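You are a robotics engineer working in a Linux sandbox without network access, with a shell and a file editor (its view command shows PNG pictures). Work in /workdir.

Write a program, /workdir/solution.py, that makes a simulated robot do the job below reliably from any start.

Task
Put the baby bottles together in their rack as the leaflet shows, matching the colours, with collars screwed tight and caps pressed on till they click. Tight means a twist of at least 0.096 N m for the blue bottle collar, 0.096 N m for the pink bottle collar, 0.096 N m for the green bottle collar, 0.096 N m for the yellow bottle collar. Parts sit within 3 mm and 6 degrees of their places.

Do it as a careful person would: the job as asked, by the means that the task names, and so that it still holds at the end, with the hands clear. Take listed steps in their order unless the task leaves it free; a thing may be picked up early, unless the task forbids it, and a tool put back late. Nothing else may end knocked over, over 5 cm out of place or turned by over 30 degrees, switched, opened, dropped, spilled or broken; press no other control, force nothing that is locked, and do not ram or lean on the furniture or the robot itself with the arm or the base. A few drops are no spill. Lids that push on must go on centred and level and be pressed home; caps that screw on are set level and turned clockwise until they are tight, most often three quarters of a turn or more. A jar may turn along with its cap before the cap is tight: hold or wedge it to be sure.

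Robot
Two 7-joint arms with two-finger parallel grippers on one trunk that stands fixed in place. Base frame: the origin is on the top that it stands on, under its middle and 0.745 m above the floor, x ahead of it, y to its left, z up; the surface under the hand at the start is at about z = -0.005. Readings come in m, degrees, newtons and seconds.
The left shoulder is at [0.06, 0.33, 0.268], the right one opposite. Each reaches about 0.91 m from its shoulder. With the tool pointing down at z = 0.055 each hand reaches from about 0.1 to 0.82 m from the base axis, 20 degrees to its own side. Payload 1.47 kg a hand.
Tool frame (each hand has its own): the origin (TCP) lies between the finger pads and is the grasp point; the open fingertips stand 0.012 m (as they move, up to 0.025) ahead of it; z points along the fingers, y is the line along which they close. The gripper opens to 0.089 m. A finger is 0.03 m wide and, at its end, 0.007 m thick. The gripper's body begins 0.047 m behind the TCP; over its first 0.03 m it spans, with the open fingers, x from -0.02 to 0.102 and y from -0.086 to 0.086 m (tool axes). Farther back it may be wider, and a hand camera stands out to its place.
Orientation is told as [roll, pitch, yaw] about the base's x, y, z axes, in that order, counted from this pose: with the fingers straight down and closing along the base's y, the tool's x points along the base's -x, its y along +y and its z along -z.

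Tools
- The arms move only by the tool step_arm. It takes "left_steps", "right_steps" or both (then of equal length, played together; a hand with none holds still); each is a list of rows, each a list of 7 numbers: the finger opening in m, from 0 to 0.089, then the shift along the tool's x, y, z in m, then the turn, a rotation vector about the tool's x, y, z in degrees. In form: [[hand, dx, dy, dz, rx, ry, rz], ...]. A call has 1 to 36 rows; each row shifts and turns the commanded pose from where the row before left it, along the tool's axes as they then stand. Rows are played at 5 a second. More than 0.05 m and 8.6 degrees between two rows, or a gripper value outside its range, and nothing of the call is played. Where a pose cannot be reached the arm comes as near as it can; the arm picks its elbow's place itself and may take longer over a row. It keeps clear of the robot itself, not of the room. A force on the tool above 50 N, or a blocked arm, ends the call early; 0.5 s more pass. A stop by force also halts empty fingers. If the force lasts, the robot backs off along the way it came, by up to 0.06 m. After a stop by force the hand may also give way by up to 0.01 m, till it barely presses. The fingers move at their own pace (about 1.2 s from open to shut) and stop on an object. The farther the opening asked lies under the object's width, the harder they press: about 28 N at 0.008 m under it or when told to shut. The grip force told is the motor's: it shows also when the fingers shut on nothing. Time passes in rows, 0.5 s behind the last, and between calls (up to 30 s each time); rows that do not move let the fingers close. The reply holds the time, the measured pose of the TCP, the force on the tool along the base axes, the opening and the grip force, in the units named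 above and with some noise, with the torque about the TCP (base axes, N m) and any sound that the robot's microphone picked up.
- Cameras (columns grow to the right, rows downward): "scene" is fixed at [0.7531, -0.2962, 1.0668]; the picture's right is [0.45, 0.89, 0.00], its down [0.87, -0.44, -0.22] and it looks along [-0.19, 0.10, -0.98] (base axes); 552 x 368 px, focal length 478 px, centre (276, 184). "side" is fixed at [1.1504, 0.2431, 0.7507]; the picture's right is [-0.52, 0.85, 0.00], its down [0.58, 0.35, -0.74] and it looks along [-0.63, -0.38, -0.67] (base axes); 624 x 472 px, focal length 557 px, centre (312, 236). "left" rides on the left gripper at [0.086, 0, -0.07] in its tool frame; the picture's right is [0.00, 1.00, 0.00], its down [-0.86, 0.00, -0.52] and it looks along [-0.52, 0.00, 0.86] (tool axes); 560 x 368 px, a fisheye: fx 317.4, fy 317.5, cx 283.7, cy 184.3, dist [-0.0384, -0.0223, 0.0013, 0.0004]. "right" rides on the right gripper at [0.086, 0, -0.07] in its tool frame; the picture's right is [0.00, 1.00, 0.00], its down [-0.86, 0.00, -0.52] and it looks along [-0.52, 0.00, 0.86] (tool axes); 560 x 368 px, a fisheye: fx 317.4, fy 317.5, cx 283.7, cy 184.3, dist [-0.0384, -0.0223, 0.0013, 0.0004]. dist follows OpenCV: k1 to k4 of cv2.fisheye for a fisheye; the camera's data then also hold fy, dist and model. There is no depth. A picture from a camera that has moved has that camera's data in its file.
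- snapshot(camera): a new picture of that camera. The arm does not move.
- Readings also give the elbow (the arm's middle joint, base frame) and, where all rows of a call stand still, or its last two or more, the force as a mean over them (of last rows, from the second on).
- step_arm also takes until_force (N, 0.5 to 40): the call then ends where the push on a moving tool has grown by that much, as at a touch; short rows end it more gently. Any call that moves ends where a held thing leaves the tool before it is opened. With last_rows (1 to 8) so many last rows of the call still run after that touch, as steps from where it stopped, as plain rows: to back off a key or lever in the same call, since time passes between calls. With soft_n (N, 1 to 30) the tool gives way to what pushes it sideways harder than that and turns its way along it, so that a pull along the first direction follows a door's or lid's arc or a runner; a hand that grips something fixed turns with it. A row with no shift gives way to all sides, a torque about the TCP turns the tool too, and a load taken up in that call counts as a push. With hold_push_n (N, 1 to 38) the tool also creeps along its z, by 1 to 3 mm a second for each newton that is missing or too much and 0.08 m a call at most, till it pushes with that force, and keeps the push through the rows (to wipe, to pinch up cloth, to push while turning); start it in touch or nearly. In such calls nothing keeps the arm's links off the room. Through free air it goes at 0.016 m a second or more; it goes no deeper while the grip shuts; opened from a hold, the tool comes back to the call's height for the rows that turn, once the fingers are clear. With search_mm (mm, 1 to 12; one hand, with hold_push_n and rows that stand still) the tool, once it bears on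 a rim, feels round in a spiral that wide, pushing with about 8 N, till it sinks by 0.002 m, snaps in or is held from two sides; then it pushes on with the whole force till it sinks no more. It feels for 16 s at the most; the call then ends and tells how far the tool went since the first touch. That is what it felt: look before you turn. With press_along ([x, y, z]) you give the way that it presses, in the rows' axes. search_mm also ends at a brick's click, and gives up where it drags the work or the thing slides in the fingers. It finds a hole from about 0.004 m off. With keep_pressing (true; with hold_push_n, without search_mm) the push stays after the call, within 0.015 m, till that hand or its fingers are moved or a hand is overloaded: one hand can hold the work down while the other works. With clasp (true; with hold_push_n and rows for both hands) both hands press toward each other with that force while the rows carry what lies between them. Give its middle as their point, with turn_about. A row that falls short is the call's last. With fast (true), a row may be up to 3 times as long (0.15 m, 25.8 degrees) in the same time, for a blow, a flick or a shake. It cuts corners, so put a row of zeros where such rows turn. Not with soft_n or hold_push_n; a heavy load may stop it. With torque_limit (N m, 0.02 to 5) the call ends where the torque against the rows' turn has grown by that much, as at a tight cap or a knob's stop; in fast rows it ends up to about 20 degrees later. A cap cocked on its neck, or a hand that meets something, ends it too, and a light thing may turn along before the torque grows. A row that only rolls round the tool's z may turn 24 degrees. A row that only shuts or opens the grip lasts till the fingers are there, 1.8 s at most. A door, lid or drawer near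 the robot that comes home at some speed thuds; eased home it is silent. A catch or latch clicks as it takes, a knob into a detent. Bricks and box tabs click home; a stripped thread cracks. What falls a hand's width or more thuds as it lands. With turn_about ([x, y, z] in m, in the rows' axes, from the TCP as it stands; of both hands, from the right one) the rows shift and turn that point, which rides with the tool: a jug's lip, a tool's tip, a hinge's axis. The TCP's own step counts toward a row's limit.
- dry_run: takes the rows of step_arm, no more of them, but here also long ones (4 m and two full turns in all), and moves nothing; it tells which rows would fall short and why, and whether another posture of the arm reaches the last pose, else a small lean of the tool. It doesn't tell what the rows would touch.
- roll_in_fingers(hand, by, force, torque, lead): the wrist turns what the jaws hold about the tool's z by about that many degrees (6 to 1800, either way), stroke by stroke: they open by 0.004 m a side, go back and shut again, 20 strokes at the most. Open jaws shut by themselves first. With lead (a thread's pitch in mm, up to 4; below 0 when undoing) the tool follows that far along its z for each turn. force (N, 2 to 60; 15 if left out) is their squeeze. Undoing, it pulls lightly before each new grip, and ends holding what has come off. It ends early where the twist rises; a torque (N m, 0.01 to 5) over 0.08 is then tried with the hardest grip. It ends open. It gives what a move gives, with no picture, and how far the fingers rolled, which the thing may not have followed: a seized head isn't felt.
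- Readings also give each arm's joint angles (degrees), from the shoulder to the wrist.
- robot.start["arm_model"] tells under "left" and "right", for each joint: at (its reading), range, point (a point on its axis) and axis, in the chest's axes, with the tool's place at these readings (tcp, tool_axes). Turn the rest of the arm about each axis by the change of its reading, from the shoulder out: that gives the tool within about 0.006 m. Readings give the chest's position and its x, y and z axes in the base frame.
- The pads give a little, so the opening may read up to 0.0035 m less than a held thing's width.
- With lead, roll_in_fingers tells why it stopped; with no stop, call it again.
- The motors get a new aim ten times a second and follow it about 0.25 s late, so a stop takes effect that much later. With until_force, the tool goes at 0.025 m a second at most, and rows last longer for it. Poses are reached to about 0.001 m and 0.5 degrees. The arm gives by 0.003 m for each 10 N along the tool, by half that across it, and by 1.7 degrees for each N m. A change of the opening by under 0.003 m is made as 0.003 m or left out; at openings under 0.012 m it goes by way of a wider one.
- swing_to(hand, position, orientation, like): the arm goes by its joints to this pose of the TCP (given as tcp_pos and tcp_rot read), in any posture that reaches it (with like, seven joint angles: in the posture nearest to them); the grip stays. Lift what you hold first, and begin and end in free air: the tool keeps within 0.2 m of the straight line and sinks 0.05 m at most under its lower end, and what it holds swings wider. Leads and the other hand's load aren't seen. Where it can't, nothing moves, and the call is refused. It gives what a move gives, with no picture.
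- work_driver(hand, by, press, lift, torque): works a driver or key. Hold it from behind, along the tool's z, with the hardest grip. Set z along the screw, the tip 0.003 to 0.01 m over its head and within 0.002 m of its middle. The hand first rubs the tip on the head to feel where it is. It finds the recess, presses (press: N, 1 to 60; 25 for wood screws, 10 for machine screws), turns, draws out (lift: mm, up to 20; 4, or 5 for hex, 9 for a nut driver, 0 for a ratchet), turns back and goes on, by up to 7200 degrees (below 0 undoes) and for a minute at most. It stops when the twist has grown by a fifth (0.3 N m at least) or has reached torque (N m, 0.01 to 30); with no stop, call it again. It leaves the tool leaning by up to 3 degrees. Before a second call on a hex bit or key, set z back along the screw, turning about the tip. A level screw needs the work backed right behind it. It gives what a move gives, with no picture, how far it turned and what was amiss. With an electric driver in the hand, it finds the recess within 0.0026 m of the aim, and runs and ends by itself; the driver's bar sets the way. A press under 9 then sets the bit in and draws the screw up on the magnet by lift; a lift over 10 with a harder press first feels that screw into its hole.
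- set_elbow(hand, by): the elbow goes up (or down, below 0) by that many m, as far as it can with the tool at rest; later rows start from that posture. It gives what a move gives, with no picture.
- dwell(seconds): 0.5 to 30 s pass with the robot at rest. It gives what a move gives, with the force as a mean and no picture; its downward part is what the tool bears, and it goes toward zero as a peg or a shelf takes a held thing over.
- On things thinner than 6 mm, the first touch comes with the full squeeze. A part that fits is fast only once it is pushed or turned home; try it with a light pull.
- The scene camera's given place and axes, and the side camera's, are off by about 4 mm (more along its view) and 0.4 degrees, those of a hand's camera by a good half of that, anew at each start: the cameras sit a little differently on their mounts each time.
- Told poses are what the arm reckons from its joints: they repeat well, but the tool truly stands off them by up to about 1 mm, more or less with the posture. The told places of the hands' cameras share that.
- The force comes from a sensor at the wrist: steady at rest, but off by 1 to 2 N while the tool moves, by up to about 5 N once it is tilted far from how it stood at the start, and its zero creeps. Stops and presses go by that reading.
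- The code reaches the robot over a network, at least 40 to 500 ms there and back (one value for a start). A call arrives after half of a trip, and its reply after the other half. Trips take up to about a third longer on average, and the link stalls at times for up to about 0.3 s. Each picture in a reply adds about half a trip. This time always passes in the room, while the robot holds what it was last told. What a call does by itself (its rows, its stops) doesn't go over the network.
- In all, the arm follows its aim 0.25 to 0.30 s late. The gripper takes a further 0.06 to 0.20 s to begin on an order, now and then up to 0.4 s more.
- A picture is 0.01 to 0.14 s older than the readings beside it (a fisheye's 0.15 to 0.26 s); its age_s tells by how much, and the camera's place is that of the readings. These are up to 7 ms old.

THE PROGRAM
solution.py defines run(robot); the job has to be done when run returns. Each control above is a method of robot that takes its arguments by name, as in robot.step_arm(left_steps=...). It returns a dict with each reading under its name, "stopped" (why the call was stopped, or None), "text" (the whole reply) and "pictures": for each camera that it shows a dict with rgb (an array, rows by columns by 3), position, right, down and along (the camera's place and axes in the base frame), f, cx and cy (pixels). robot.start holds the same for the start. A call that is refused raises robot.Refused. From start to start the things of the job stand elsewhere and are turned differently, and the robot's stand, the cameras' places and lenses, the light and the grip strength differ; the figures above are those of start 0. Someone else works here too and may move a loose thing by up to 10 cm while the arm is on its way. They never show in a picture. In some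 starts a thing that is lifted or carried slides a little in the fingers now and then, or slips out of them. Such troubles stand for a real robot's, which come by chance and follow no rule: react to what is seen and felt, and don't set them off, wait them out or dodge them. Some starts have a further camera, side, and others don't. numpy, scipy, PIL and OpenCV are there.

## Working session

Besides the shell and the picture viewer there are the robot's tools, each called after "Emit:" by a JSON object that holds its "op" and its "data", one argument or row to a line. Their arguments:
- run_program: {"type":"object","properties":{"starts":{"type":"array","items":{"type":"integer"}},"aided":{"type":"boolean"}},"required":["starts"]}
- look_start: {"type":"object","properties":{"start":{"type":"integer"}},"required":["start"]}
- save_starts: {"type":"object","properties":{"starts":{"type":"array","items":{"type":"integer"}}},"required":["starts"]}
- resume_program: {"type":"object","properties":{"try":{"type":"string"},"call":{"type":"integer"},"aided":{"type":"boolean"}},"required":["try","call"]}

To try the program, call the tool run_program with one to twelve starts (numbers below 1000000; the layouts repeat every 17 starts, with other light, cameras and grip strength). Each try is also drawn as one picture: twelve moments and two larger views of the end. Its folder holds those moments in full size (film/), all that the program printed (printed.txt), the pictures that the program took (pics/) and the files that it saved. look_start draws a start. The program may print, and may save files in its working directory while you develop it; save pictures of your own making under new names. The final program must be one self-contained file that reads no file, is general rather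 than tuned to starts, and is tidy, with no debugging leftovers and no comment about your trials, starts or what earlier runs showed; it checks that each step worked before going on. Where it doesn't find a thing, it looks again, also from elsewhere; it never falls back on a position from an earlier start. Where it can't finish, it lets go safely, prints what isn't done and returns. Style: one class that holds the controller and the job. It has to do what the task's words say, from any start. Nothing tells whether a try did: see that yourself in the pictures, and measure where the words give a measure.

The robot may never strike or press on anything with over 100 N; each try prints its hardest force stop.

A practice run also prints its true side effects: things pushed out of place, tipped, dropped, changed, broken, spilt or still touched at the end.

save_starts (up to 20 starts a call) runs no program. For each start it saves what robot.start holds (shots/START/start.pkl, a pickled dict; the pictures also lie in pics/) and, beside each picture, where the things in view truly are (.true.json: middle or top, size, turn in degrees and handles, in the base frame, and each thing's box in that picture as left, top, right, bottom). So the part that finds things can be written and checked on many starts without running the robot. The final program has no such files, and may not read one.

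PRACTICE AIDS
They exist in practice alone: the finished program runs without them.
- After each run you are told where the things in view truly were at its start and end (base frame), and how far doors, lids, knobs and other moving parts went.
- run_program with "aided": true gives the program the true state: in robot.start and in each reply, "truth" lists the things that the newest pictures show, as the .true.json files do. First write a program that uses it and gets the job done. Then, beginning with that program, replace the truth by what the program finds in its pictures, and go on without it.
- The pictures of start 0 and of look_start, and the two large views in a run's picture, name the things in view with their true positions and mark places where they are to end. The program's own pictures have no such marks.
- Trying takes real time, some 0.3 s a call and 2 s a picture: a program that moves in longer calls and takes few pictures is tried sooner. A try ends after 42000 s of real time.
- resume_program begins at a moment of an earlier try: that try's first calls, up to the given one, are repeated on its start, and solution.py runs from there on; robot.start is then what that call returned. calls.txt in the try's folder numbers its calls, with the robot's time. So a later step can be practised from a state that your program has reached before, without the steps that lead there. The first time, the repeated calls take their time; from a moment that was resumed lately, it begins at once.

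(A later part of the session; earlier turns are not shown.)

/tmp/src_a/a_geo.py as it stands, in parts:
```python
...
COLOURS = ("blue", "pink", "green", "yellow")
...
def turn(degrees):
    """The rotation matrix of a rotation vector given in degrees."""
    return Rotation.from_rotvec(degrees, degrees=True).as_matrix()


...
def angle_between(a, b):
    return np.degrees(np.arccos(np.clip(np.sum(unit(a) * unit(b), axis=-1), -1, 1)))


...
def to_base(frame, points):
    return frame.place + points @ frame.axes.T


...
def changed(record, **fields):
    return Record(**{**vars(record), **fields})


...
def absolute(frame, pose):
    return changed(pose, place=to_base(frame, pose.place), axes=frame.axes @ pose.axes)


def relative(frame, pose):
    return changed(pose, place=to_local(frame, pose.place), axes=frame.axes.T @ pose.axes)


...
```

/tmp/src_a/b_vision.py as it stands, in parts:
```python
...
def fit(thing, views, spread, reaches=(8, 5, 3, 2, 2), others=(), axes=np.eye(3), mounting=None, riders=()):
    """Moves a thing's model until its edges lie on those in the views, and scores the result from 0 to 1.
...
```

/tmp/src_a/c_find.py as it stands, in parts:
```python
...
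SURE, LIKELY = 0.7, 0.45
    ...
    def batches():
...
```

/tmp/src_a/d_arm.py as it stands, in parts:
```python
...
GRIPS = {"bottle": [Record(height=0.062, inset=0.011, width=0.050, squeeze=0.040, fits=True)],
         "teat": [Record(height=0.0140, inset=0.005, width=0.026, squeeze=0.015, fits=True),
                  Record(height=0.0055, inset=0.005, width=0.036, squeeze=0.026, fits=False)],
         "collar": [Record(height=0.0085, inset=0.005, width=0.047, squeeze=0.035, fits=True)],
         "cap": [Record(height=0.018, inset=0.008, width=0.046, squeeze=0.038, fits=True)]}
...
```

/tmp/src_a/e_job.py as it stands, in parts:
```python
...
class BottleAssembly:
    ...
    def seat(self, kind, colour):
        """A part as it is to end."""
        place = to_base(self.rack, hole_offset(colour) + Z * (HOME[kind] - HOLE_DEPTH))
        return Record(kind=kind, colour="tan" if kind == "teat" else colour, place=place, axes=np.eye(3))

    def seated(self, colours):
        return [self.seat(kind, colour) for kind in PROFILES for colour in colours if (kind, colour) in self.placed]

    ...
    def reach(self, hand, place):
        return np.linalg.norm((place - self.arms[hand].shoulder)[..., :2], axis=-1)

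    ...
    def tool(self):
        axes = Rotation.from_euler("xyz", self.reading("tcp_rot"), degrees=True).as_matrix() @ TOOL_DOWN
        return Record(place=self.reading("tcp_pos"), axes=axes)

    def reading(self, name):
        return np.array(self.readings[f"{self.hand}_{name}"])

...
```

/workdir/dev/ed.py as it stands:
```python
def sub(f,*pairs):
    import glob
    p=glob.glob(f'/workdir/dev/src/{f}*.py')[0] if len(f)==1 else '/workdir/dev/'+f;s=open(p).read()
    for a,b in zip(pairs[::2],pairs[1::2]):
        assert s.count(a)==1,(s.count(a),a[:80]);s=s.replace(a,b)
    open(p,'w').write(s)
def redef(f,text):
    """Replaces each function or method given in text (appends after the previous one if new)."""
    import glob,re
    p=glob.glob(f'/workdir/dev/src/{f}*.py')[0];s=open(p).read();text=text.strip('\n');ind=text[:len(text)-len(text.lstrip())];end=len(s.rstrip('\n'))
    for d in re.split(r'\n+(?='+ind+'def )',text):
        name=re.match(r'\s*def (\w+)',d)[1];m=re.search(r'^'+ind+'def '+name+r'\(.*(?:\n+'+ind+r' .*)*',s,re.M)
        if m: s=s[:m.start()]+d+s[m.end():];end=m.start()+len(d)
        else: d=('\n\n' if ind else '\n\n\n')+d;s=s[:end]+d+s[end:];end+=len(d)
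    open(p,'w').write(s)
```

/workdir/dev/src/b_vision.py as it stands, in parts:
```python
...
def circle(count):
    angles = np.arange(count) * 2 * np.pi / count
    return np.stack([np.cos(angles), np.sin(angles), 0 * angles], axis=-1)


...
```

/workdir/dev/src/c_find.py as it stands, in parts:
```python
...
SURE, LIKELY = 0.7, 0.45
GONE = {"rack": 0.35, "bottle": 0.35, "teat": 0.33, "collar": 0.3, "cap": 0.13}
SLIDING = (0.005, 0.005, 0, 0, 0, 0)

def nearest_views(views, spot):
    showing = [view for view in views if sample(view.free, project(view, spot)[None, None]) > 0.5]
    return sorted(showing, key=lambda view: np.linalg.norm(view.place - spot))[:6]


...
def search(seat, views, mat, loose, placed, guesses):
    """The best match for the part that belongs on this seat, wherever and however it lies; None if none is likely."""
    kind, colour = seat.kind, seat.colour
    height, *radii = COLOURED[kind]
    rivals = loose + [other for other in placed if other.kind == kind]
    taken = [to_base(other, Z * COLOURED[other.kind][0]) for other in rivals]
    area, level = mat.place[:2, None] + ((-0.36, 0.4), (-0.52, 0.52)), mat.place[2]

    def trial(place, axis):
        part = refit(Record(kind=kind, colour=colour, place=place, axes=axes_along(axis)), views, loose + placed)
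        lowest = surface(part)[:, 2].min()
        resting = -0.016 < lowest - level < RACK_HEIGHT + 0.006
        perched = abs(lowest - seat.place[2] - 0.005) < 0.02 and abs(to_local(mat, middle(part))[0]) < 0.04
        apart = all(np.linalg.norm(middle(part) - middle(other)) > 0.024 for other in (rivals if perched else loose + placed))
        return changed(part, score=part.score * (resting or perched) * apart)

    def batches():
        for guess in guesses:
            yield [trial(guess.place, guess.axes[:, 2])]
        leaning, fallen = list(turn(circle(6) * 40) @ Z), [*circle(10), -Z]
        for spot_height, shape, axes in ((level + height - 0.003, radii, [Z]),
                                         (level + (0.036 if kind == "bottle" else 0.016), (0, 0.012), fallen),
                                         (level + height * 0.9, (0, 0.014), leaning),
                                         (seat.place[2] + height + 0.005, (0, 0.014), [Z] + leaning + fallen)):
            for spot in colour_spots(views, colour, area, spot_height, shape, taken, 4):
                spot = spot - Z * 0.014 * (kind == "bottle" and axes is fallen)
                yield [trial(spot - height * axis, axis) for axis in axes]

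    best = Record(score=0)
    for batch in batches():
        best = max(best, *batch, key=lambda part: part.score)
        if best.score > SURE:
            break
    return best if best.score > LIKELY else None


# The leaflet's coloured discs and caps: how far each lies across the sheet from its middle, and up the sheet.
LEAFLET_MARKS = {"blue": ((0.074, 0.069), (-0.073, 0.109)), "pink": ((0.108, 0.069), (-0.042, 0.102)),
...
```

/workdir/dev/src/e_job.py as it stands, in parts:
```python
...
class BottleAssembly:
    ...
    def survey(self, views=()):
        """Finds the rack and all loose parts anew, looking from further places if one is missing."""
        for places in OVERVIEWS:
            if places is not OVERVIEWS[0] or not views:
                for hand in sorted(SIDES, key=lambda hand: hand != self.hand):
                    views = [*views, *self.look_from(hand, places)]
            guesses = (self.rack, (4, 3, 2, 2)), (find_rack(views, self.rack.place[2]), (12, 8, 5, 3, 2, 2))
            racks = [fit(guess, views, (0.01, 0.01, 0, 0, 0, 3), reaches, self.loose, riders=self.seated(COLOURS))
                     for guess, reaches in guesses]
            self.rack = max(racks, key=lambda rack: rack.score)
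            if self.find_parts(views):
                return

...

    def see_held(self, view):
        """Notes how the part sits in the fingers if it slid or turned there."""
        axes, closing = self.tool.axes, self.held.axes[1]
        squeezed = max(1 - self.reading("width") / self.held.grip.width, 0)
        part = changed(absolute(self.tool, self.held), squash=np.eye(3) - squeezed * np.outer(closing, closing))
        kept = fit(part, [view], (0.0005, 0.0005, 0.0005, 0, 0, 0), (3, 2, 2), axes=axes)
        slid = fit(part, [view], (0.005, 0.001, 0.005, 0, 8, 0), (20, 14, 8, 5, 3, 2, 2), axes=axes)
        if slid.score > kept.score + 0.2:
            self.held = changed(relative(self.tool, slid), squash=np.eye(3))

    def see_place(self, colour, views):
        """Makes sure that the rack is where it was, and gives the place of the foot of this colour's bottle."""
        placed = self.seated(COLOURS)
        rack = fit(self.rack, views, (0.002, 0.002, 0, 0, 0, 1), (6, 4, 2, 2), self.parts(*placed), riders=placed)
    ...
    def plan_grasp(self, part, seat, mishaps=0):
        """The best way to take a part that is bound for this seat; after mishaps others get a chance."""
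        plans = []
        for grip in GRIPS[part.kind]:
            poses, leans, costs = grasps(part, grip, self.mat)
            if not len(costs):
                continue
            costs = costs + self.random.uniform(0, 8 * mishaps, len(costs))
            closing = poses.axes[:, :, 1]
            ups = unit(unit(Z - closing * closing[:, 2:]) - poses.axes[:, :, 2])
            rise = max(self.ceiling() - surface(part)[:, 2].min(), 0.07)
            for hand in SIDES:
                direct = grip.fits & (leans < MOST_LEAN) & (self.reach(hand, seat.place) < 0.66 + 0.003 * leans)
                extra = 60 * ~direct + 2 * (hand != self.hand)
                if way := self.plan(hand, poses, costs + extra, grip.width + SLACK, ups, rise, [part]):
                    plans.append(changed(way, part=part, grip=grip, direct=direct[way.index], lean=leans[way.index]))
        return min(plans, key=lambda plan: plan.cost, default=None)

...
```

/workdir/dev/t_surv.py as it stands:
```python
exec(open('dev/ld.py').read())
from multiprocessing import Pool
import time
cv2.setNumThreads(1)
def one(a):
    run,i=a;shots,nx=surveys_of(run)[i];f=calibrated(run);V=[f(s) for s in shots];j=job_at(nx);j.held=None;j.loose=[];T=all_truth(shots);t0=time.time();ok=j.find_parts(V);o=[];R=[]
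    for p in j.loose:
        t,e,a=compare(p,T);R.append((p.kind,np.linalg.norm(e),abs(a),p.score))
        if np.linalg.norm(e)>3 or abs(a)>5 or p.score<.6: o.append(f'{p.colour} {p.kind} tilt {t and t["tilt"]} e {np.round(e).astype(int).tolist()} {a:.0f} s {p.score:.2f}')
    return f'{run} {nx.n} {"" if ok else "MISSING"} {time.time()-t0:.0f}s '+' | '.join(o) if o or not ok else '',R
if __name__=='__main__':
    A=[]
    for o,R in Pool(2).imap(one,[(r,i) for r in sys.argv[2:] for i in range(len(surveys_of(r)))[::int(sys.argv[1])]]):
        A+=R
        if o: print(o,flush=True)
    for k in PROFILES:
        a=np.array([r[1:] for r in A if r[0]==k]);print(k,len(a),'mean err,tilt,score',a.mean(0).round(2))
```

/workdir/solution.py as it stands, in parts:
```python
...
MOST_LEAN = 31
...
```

```bash
cd /workdir; export OMP_NUM_THREADS=1 OPENBLAS_NUM_THREADS=1; python - <<'E'
exec(open('dev/ed.py').read())
sub('c','''        leaning, fallen = list(turn(circle(6) * 40) @ Z), [*circle(10), -Z]
''','','''    def trial(place, axis):''','''    def trial(place, axis):''',
'''mat.place[2]

    def trial''','''mat.place[2]
    leaning, fallen = list(turn(circle(6) * 35) @ Z), [*circle(10), -Z]

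    def trial''','taken, 4):','taken, 5):','''    best = Record(score=0)
    for batch in batches():
        best = max(best, *batch, key=lambda part: part.score)
        if best.score > SURE:
            break
''','''    best = Record(score=0)
    for batch in batches():
        part = likeliest(batch)
        if part.score > max(best.score, 0.3):
            spot = to_base(part, Z * height)
            best = likeliest([part] + [trial(spot - height * axis, axis) for axis in leaning @ part.axes.T if part.score < 0.82])
        if best.score > SURE:
            break
''','GONE = {"rack": 0.35, "bottle": 0.35, "teat": 0.33, "collar": 0.3, "cap": 0.13}','GONE = {"rack": 0.38, "bottle": 0.3, "teat": 0.18, "collar": 0.25, "cap": 0.15}',
'def nearest_views(','''def likeliest(things):
    return max(things, key=lambda thing: thing.score)


def nearest_views(''')
sub('e','''            racks = [fit(guess, views, (0.01, 0.01, 0, 0, 0, 3), reaches, self.loose, riders=self.seated(COLOURS))
                     for guess, reaches in guesses]
            self.rack = max(racks, key=lambda rack: rack.score)
''','''            self.rack = likeliest(fit(guess, views, (0.01, 0.01, 0, 0, 0, 3), reaches, self.loose, riders=self.seated(COLOURS))
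                                  for guess, reaches in guesses)
''','''        plans = []
        for grip in GRIPS[part.kind]:''','''        plans = []
        doubtful = angle_between(part.axes[:, 2], Z) > 3 and (part.kind == "teat" or mishaps > 0)
        for grip in GRIPS[part.kind]:''','direct = grip.fits & (leans < MOST_LEAN) & (self.reach(hand, seat.place) < 0.66 + 0.003 * leans)',
'''direct = (leans < MOST_LEAN) & (self.reach(hand, seat.place) < 0.66 + 0.003 * leans) & (grip.fits and not doubtful)''')
redef('e','''
    def see_held(self, view):
        """Notes how the part sits in the fingers if it clearly slid down or turned there."""
        axes, closing = self.tool.axes, self.held.axes[1]
        squeezed = max(1 - self.reading("width") / self.held.grip.width, 0)
        part = changed(absolute(self.tool, self.held), squash=np.eye(3) - squeezed * np.outer(closing, closing))
        score = fit(part, [view], (0.0005, 0.0005, 0.0005, 0, 0, 0), (3, 2, 2), axes=axes).score + 0.15
        for swing in (0, 5):
            slid = fit(part, [view], (0, 0.001, 0.005, 0, swing, 0), (20, 14, 8, 5, 3, 2, 2), axes=axes)
            if slid.score > score:
                self.held = changed(relative(self.tool, slid), squash=np.eye(3))
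            score = max(score, slid.score) + 0.08
''')
E
time python dev/t_surv.py 2 016_start{0,1,2,3,4,6}; python dev/t_plan.py 4 6 13 14 16
```

```text
016_start2 56  12s blue cap tilt 13 e [0, -3, -5] -13 s 0.77
016_start3 56  19s tan teat tilt 0 e [0, -2, 0] 0 s 0.60
016_start4 56  14s tan teat tilt 23 e [1, -4, -4] -23 s 0.56
016_start4 250 MISSING 18s 
016_start6 56  28s tan teat tilt 30 e [0, -3, 6] -15 s 0.71
016_start6 152  18s tan teat tilt 30 e [0, 0, 0] 6 s 0.67
016_start6 347  23s tan teat tilt 30 e [0, 1, -4] -30 s 0.58
016_start6 532  22s tan teat tilt 30 e [0, 0, 0] 9 s 0.65
016_start6 662  27s tan teat tilt 30 e [0, 1, -4] -30 s 0.56
016_start6 736  28s tan teat tilt 30 e [0, -3, 6] -17 s 0.71
016_start6 812  35s tan teat tilt 30 e [0, 1, -4] -30 s 0.57
bottle 33 mean err,tilt,score [0.85 0.2  0.81]
teat 49 mean err,tilt,score [1.45 3.44 0.79]
collar 52 mean err,tilt,score [0.84 0.16 0.89]
cap 59 mean err,tilt,score [1.05 0.63 0.87]
real	2m44.280s
user	4m45.444s
sys	0m2.245s
multiprocessing.pool.RemoteTraceback: 
"""
Traceback (most recent call last):
  File "/workdir/dev/t_plan.py", line 7, in one
    s=start_of(st);j=BottleAssembly(Record(start=s));L=LAY[st];j.rack=L['rack'];j.leaflet=L['leaflet'];t0=time.time()
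                     ~~~~~~~~~~~~~~^^^^^^^^^^^^^^^^^
  File "/workdir/dev/src/e_job.py", line 26, in __init__
    self.troubles = RuntimeError, robot.Refused
                                  ^^^^^^^^^^^^^
AttributeError: 'types.SimpleNamespace' object has no attribute 'Refused'
"""

The above exception was the direct cause of the following exception:

Traceback (most recent call last):
  File "/workdir/dev/t_plan.py", line 30, in <module>
    for o in Pool(2).imap(one,map(int,sys.argv[1:]) if sys.argv[1:] else range(17)): print(o,flush=True)
             ~~~~~~~~~~~~^^^^^^^^^^^^^^^^^^^^^^^^^^^^^^^^^^^^^^^^^^^^^^^^^^^^^^^^^^
AttributeError: 'types.SimpleNamespace' object has no attribute 'Refused'
```

```bash
cd /workdir && ls dev dev/src runs | head -150 && wc -l dev/src/* && cat dev/build.sh
```

```text
dev:
a.py
b.py
build.sh
c.py
cam0.py
d.py
ed.py
layouts.pkl
ld.py
lg.sh
lib0.py
m_scene0.png
m_scene1.png
m_side0.png
m_side1.png
mon.sh
mon.txt
mont.py
shim.py
src
st_rack.py
t_body.py
t_close.py
t_col.py
t_dbg.py
t_find.py
t_follow.py
t_held.py
t_lay.py
t_leaf.py
t_leaf2.py
t_lm.py
t_lm2.py
t_plan.py
t_prof.py
t_rack.py
t_rack0.py
t_surv.py
z.png
z2.png

dev/src:
a_geo.py
b_vision.py
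c_find.py
d_arm.py
e_job.py

runs:
002_start4
003_start0
004_start0
005_start0
006_start0
007_start0
008_start0
009_start0
010_start0
011_start0
012_start0
013_start0
013_start4
013_start6
014_start0
014_start1
014_start2
014_start3
014_start4
014_start5
014_start6
014_start7
014_start8
015_start0
016_start0
016_start1
016_start2
016_start3
016_start4
016_start6
017_start6
018_start6
  165 dev/src/a_geo.py
  220 dev/src/b_vision.py
  173 dev/src/c_find.py
  139 dev/src/d_arm.py
  630 dev/src/e_job.py
 1327 total
cd /workdir; cat dev/src/*.py > solution.py; [ "$1" = final ] || cat dev/shim.py >> solution.py; python -m py_compile solution.py; wc -l solution.py
```

```bash
cd /workdir && cat dev/src/a_geo.py dev/src/b_vision.py
```

```text
"""Assembles four baby bottles in their rack: bottles, teats, collars, then caps."""
from collections import Counter
from types import SimpleNamespace as Record

import cv2
import numpy as np
from scipy.spatial.distance import cdist
from scipy.spatial.transform import Rotation

X, Y, Z = np.eye(3)
BASE = Record(place=np.zeros(3), axes=np.eye(3))
TOOL_DOWN = np.diag([-1.0, 1.0, -1.0])
SIDES = {"left": 1, "right": -1}
OPEN = 0.089
CAMERA_IN_TOOL = np.array([0.086, 0.0, -0.07])

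# The rack's holes from the robot's right to its left, as the leaflet shows them.
COLOURS = ("blue", "pink", "green", "yellow")
RACK_OUTLINE = ((-0.036, 0.042), (-0.1575, 0.1575))
RACK_HEIGHT = 0.026
HOLE_PITCH = 0.078
HOLE_RADIUS = 0.026
HOLE_DEPTH = 0.021
MAT_THICKNESS = 0.009

# Outlines of the parts as (radius, height over the foot).
PROFILES = {
    "bottle": np.array([(22.5, 0), (25, 3), (25, 72), (18, 83), (18, 99)]) / 1000,
    "teat": np.array([(12.5, 0), (13, 4.9), (17.75, 4.91), (17.75, 6.2), (13, 6.21), (13, 14), (11.8, 19.3), (9.5, 23.5),
                      (5, 27), (5.5, 36), (4.8, 40), (3, 42)]) / 1000,
    "collar": np.array([(23.1, 0), (23.1, 12.8), (20, 12.81), (20, 19)]) / 1000,
    "cap": np.array([(23, 0), (22.3, 20), (21.3, 30), (18.7, 37.5), (10, 41.7), (1, 42)]) / 1000,
}
BAND = (0.0595, 0.072)
NECK_BORE = 0.0147
COLLAR_BORE = 0.0137


def unit(vectors):
    return vectors / np.maximum(np.linalg.norm(vectors, axis=-1, keepdims=True), 1e-12)


def turn(degrees):
    """The rotation matrix of a rotation vector given in degrees."""
    return Rotation.from_rotvec(degrees, degrees=True).as_matrix()


def turn_vector(matrix):
    return Rotation.from_matrix(matrix).as_rotvec(degrees=True)


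def angle_between(a, b):
    return np.degrees(np.arccos(np.clip(np.sum(unit(a) * unit(b), axis=-1), -1, 1)))


def axes_along(axis):
    """The smallest rotation that takes z to this axis."""
    hinge = np.cross(Z, axis)
    return turn((unit(hinge) if np.linalg.norm(hinge) > 1e-9 else X) * angle_between(Z, axis))


def to_base(frame, points):
    return frame.place + points @ frame.axes.T


def to_local(frame, points):
    return (points - frame.place) @ frame.axes


def changed(record, **fields):
    return Record(**{**vars(record), **fields})


def shifted(pose, shift):
    return changed(pose, place=pose.place + shift)


def absolute(frame, pose):
    return changed(pose, place=to_base(frame, pose.place), axes=frame.axes @ pose.axes)


def relative(frame, pose):
    return changed(pose, place=to_local(frame, pose.place), axes=frame.axes.T @ pose.axes)


def select(poses, index):
    return Record(place=poses.place[index], axes=poses.axes[index])


def tool_axes(yaw, pitch=0.0):
    """The axes of a tool that points down, turned by the yaw; the pitch lifts its camera's side."""
    return turn(np.multiply.outer(yaw, Z)) @ TOOL_DOWN @ turn(np.multiply.outer(pitch, Y))


def fingertip(opening):
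    """How far the fingertips stand ahead of the TCP; they swing on links 55 mm long."""
    return np.sqrt(0.055 ** 2 - (opening / 2 - 0.009) ** 2) - 0.030


def grid(*axes):
    return np.stack(np.meshgrid(*axes, indexing="ij"), axis=-1).reshape(-1, len(axes))


def finger_blocks(opening):
    """Both fingers as boxes in the tool frame, each given by its x, y and z limits."""
    tip, inner = fingertip(opening), opening / 2
    steps = ((0.015, 0.0, 0.007, 0.0, 0.022), (0.016, 0.0, 0.012, 0.020, 0.045), (0.017, 0.004, 0.020, 0.038, 0.085),
             (0.012, 0.018, 0.035, 0.048, 0.085))
    return [((-half, half), sorted((side * (inner + near), side * (inner + far))), (tip - back, tip - front))
            for side in (1, -1) for half, near, far, front, back in steps]


def project(view, points):
    local = to_local(view, points)
    radius = np.maximum(np.hypot(local[..., 0], local[..., 1]), 1e-12)
    angle = np.arctan2(radius, local[..., 2])
    bounded = np.minimum(angle, 1.3)
    bent = angle * np.polyval([*view.distortion[::-1], 1], bounded ** 2)
    return local[..., :2] * (bent / radius)[..., None] * view.focal + view.centre


def camera_rays(view, pixels):
    """Unit rays through these pixels, in the camera's own axes."""
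    flat = (pixels - view.centre) / view.focal
    bent = np.maximum(np.linalg.norm(flat, axis=-1), 1e-12)
    angle = bent
    for _ in range(8):
        angle = bent / np.polyval([*view.distortion[::-1], 1], np.minimum(angle, 1.3) ** 2)
    return np.concatenate([flat * (np.sin(angle) / bent)[..., None], np.cos(angle)[..., None]], axis=-1)


def at_height(view, pixels, height):
    rays = camera_rays(view, pixels) @ view.axes.T
    return view.place + rays * ((height - view.place[2]) / np.minimum(rays[..., 2:], -1e-3))


def sample(image, pixels):
    """Reads an image at a two-dimensional array of pixel positions; outside it is zero."""
    return cv2.remap(image, pixels.astype(np.float32), None, cv2.INTER_LINEAR)


def mount(view, error):
    """Corrects a view's told place by the camera's mounting error (shift in m, turn in degrees)."""
    view.place = view.told_place + view.told_axes @ error[:3]
    view.axes = view.told_axes @ turn(error[3:])


def make_view(picture, hand, tool, opening):
    """A hand camera's picture with its geometry and a mask of what the fingers leave free."""
    axes = np.array([picture["right"], picture["down"], picture["along"]]).T
    view = Record(hand=hand, told_place=np.array(picture["position"]), told_axes=Rotation.from_matrix(axes).as_matrix(),
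                  focal=np.array([picture["f"], picture["fy"]]), centre=np.array([picture["cx"], picture["cy"]]),
                  distortion=list(picture["dist"]), tints={}, white=np.ones(3, np.float32),
                  rgb=cv2.GaussianBlur(np.asarray(picture["rgb"], np.float32), (0, 0), 0.6))
    mount(view, np.zeros(6))
    view.fingers = [to_base(tool, grid(*(np.linspace(*span, 3) for span in block))) for block in finger_blocks(opening)]
    mask_fingers(view, 9)
    return view


def mask_fingers(view, margin):
    free = np.ones(view.rgb.shape[:2], np.uint8)
    for block in view.fingers:
        cv2.fillConvexPoly(free, cv2.convexHull(project(view, block).round().astype(np.int32)), 0)
    view.free = cv2.erode(free, np.ones((2 * margin + 1,) * 2)).astype(np.float32)


TINT, LIGHT, PLAIN = range(3)  # What marks an edge: the part's colour ends, it gets darker, or any change.
GLOSS = 0.002  # So far inside a part's outline, reflections may still wash out its colour.


def circle(count):
    angles = np.arange(count) * 2 * np.pi / count
    return np.stack([np.cos(angles), np.sin(angles), 0 * angles], axis=-1)


def edge_set(points, tangents, outward, role):
    """Rows of point, tangent, outward direction and role."""
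    return np.concatenate([*np.broadcast_arrays(points, tangents, outward), np.full((len(points), 1), role)], axis=1)


def ring_edges(radius, height, outward, role, keep=True):
    radial = circle(48)[keep & (np.arange(48) % int(0.01 / radius + 1) == 0)]
    return edge_set(radial * radius + Z * height, np.cross(Z, radial), radial * outward[0] + Z * outward[1], role)


def line_edges(start, end, outward, role, spacing):
    count = max(1, int(np.linalg.norm(end - start) / spacing))
    return edge_set(start + (np.arange(count)[:, None] + 0.5) / count * (end - start), unit(end - start), outward, role)


def inside(kind, points, margin=0.0):
    radii, heights = PROFILES[kind].T
    within = (points[..., 2] > -margin) & (points[..., 2] < heights[-1] + margin)
    return within & (np.hypot(points[..., 0], points[..., 1]) < np.interp(points[..., 2], heights, radii) + margin)


def silhouette(kind, eye):
    """The visible outline of a part as seen from a point, both in the part's own frame."""
    profile = PROFILES[kind]
    steps = np.diff(profile, axis=0)
    normals = np.vstack([(0, -1), unit(steps[:, ::-1] * (1, -1)), (0, 1)])
    anchors = np.vstack([profile[0], profile])
    levels = np.sum(normals * anchors, axis=1) - normals[:, 1] * eye[2]
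    facing = normals[:, :1] * (circle(48) @ eye) > levels[:, None]
    sets = [ring_edges(*corner, normals[i] + normals[i + 1], TINT, facing[i] != facing[i + 1])
            for i, corner in enumerate(profile)]
    for corner, step, normal, level in zip(profile, steps, normals[1:], levels[1:]):
        reach = normal[0] * np.hypot(*eye[:2])
        if abs(level) < reach:
            for angle in np.arctan2(eye[1], eye[0]) + np.arccos(level / reach) * np.array([1, -1]):
                plane = np.array([(np.cos(angle), np.sin(angle), 0), Z])
                sets.append(line_edges(corner @ plane, (corner + step) @ plane, normal @ plane, TINT, 0.003))
    edges = np.concatenate(sets)
    trail = unit(eye - edges[:, :3])[:, None] * np.arange(0.002, 0.05, 0.0015)[:, None]
    edges[inside(kind, edges[:, None, :3] - trail, -0.0002).any(axis=1), 9] = PLAIN
    return edges[~inside(kind, edges[:, None, :3] + trail, -0.0002).any(axis=1)]


def hole_offset(colour):
    return Y * HOLE_PITCH * (COLOURS.index(colour) - 1.5)


def model_edges(kind, eye):
    """The edges that a thing should show to an eye, in the thing's own frame."""
    if kind == "rack":
        (near, far), (_, end) = RACK_OUTLINE
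        sets = [ring_edges(HOLE_RADIUS, 0, (-1, 0), LIGHT) + np.r_[hole_offset(c), np.zeros(7)] for c in COLOURS]
        for side, x in ((-1, near), (1, far)):
            sets.append(line_edges(X * x - Y * 0.14, X * x + Y * 0.14, X * side, LIGHT, 0.008))
            sets.append(line_edges(Y * side * end - X * 0.024, Y * side * end + X * 0.03, Y * side, LIGHT, 0.004))
        return np.concatenate(sets)
    sets = [silhouette(kind, eye)]
    radius, top = PROFILES[kind][-1]
    if kind == "collar" and eye[2] > top:
        sets.append(ring_edges(COLLAR_BORE, top, (-1, 0), PLAIN))
    if kind == "bottle":
        sets[0][:, 9] = PLAIN
        body = PROFILES[kind][:, 0].max()
        front = circle(48) @ eye > body + 0.08 * np.linalg.norm(eye)
        sets += [ring_edges(body, BAND[0], (0, -1), TINT, front), ring_edges(body, BAND[1], (0, 1), TINT, front)]
        if eye[2] > top + 0.2 * np.linalg.norm(eye):
            sets += [ring_edges(radius, top, (1, 0), LIGHT), ring_edges(NECK_BORE, top, (-1, 0), LIGHT)]
    return np.concatenate(sets)


def middle(thing):
    return to_base(thing, Z * PROFILES[thing.kind][-1, 1] / 2) if thing.kind in PROFILES else thing.place


def hidden_by(things, eye, points):
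    """Which points lie behind one of these parts, as seen from the eye."""
    hidden = np.zeros(len(points), bool)
    rays = unit(eye - points)
    for thing in things:
        nearest = np.sum((middle(thing) - points) * rays, axis=1)
        close = np.linalg.norm(points + rays * nearest[:, None] - middle(thing), axis=1) < 0.06
        if close.any():
            depths = np.maximum(nearest[close, None] + np.arange(-0.055, 0.056, 0.005), 0.004)
            trail = points[close, None] + rays[close, None] * depths[..., None]
            hidden[close] |= inside(thing.kind, to_local(thing, trail), 0.001).any(axis=1)
    return hidden


def match_edges(thing, view, reach, others):
    """Looks across each of the thing's edges, up to `reach` pixels away, for that edge in the picture."""
    edges = model_edges(thing.kind, to_local(thing, view.place))
    squash = getattr(thing, "squash", np.eye(3))
    points = to_base(thing, edges[:, :3] @ squash)
    pixels = project(view, points)
    usable = sample(view.free, pixels[None])[0] > 0.99
    usable[usable] = ~hidden_by([o for o in others if o is not thing and o.kind in PROFILES], view.place, points[usable])
    if usable.sum() < 8:
        return None
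    edges, points, pixels = edges[usable], points[usable], pixels[usable]
    tangents, roles = edges[:, 3:6] @ squash @ thing.axes.T, edges[:, 9]
    across = unit((project(view, points + 1e-4 * tangents) - pixels)[:, ::-1] * (1, -1))
    outward = project(view, points + 1e-4 * edges[:, 6:9] @ thing.axes.T) - pixels
    across *= np.where(np.sum(outward * across, axis=1) < 0, -1, 1)[:, None]
    offsets = np.arange(-2 * reach - 4, 2 * reach + 5) / 2
    lines = pixels[:, None] + offsets[:, None] * across[:, None]
    rgb = cv2.remap(view.rgb, lines.astype(np.float32), None, cv2.INTER_CUBIC, borderMode=cv2.BORDER_REPLICATE)
    change = rgb[:, 2:-6] - rgb[:, 6:-2]
    strength = np.where(roles[:, None] == LIGHT, np.maximum(change @ (1.0, 0.5, 0.2), 0), np.linalg.norm(change, axis=2))
    ending = np.ones_like(strength)
    if (roles == TINT).any():
        gloss = across * GLOSS * view.focal[0] / np.linalg.norm(middle(thing) - view.place)
        outer, inner = (sample(tint(view, thing.colour), line[roles == TINT]) for line in (lines, lines - gloss[:, None]))
        ending[roles == TINT] = np.clip(np.maximum(outer, inner)[:, :-8] - outer[:, 8:], 0, 1)
    free = sample(view.free, lines)
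    offsets = offsets[4:-4]
    response = strength * np.clip(3 * ending, 0.05, 1) * free[:, 2:-6] * free[:, 6:-2]
    best = 1 + np.argmax((np.sqrt(response) * np.exp(-0.5 * (offsets / reach) ** 2))[:, 1:-1], axis=1)
    before, peak, after = (response[np.arange(len(best)), best + step] for step in (-1, 0, 1))
    found = offsets[best] + np.clip(0.25 * (after - before) / np.maximum(2 * peak - before - after, 1e-3), -0.5, 0.5)
    rays = camera_rays(view, pixels + found[:, None] * across) @ view.axes.T
    trust = np.clip(peak / 12 - 0.2, 0, 1) * np.where(roles == PLAIN, min(0.5, 1.5 / reach), 1)
    return Record(points=points, planes=unit(np.cross(rays, tangents)), trust=trust, roles=roles, found=found,
                  ending=ending[:, 2 * reach], view=view)


def solve_edges(jacobian, misses, trust, spread, moved, scale):
    """One robust least-squares step; `spread` holds each parameter near the value that it had at first."""
    step = np.zeros(len(spread))
    for width in (2 * scale, scale, scale):
        weights = trust / (1 + ((misses + jacobian @ step) / width) ** 2)
        normal = jacobian.T @ (weights[:, None] * jacobian) + np.diag(spread ** -2.0)
        step = -np.linalg.solve(normal, jacobian.T @ (weights * misses) + moved / spread ** 2)
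    return step


def edge_equations(match, pivot):
    """Each edge's miss in pixels, and how it changes with the thing's pose and with the camera's mounting."""
    view = match.view
    sight = match.points - view.place
    planes = match.planes * view.focal[0] / np.linalg.norm(sight, axis=1, keepdims=True)
    pose = np.hstack([planes, np.radians(np.cross(match.points - pivot, planes))])
    mounting = -np.hstack([planes @ view.axes, np.radians(np.cross(sight, planes)) @ view.axes])
    return np.sum(sight * planes, axis=1), pose, mounting, match.trust


def fit(thing, views, spread, reaches=(8, 5, 3, 2, 2), others=(), axes=np.eye(3), mounting=None, riders=()):
    """Moves a thing's model until its edges lie on those in the views, and scores the result from 0 to 1.

    `spread` tells how far it may shift (m) along and turn (degrees) about these `axes`. `others` may hide it,
    `riders` move with it. A `mounting` error that is given is fitted too, in place.
    """
    thing, riders = changed(thing, score=0.0), [relative(thing, rider) for rider in riders]
    spread = np.maximum(np.r_[spread, np.repeat([0.003, 0.3], 3) * (mounting is not None)], 1e-7)
    moved = np.zeros(12)
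    for reach in reaches:
        pieces = [thing] + [absolute(thing, rider) for rider in riders]
        matches = [match for view in views for piece in pieces if (match := match_edges(piece, view, reach, [*others, *pieces]))]
        if not matches:
            return thing
        pivot = middle(thing)
        misses, pose, camera, trust = map(np.concatenate, zip(*(edge_equations(m, pivot) for m in matches)))
        jacobian = np.hstack([pose[:, :3] @ axes, pose[:, 3:] @ axes, camera])
        step = solve_edges(jacobian, misses, trust, spread, moved, reach / 3)
        moved += step
        rotation = turn(axes @ step[3:6])
        thing.place = pivot + axes @ step[:3] + rotation @ (thing.place - pivot)
        thing.axes = rotation @ thing.axes
        if mounting is not None:
            mounting += step[6:]
            for view in views:
                mount(view, mounting)
    thing.score = likeness(matches)
    return thing


def likeness(matches):
    """The share of a model's edges that the pictures bear out."""
    roles, found, trust, ending = (np.concatenate([getattr(match, name) for match in matches])
                                   for name in ("roles", "found", "trust", "ending"))
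    weights = np.choose(roles.astype(int), (1.0, 0.5, 0.25))
    borne = np.exp(-(found / 1.3) ** 4) * np.clip(3 * trust, 0, 1) * np.clip(2.5 * ending, 0, 1)
    return float(np.sum(weights * borne) / (weights.sum() + 5))


def seen_from_above(views, maps, xs, ys, height, frame=BASE):
    """The mean of these per-view maps over a level grid."""
    points = to_base(frame, grid(xs, ys, [height])).reshape(len(xs), len(ys), 3)
    total, count = 0, 0
    for view, image in zip(views, maps):
        values = sample(np.dstack([image * view.free, view.free]), project(view, points))
        total, count = total + values[..., 0], count + values[..., 1]
    return total / (count + 0.05)


def find_rack(views, height):
    """Finds the rack roughly, as a bar of its size that interrupts the teal mat."""
    xs, ys, span = np.arange(0.2, 0.9, 0.003), np.arange(-0.6, 0.6, 0.003), np.arange(-60, 61) * 0.003
    teal = [np.clip(20 * (v.rgb @ np.float32([-2, 1, 1])) / (v.rgb.sum(axis=2) + 30) + 0.5, -1, 1) for v in views]
    mat = seen_from_above(views, teal, xs, ys, height)
    limits, best = np.array(RACK_OUTLINE), []
    for yaw in range(-60, 61, 2):
        local = grid(span, span) @ turn(Z * yaw)[:2, :2]
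        gap = np.maximum(limits[:, 0] - local, local - limits[:, 1]).max(axis=1).reshape(len(span), -1)
        rim, border = (gap < 0) & (gap > -0.01), (gap > 0) & (gap < 0.012)
        scores = cv2.filter2D(mat, -1, np.float32(border / border.sum() - rim / rim.sum()))
        row, column = np.unravel_index(scores.argmax(), scores.shape)
        best.append((scores.max(), xs[row], ys[column], yaw))
    _, x, y, yaw = max(best)
    return Record(kind="rack", place=np.array([x, y, height]), axes=turn(Z * yaw))
```

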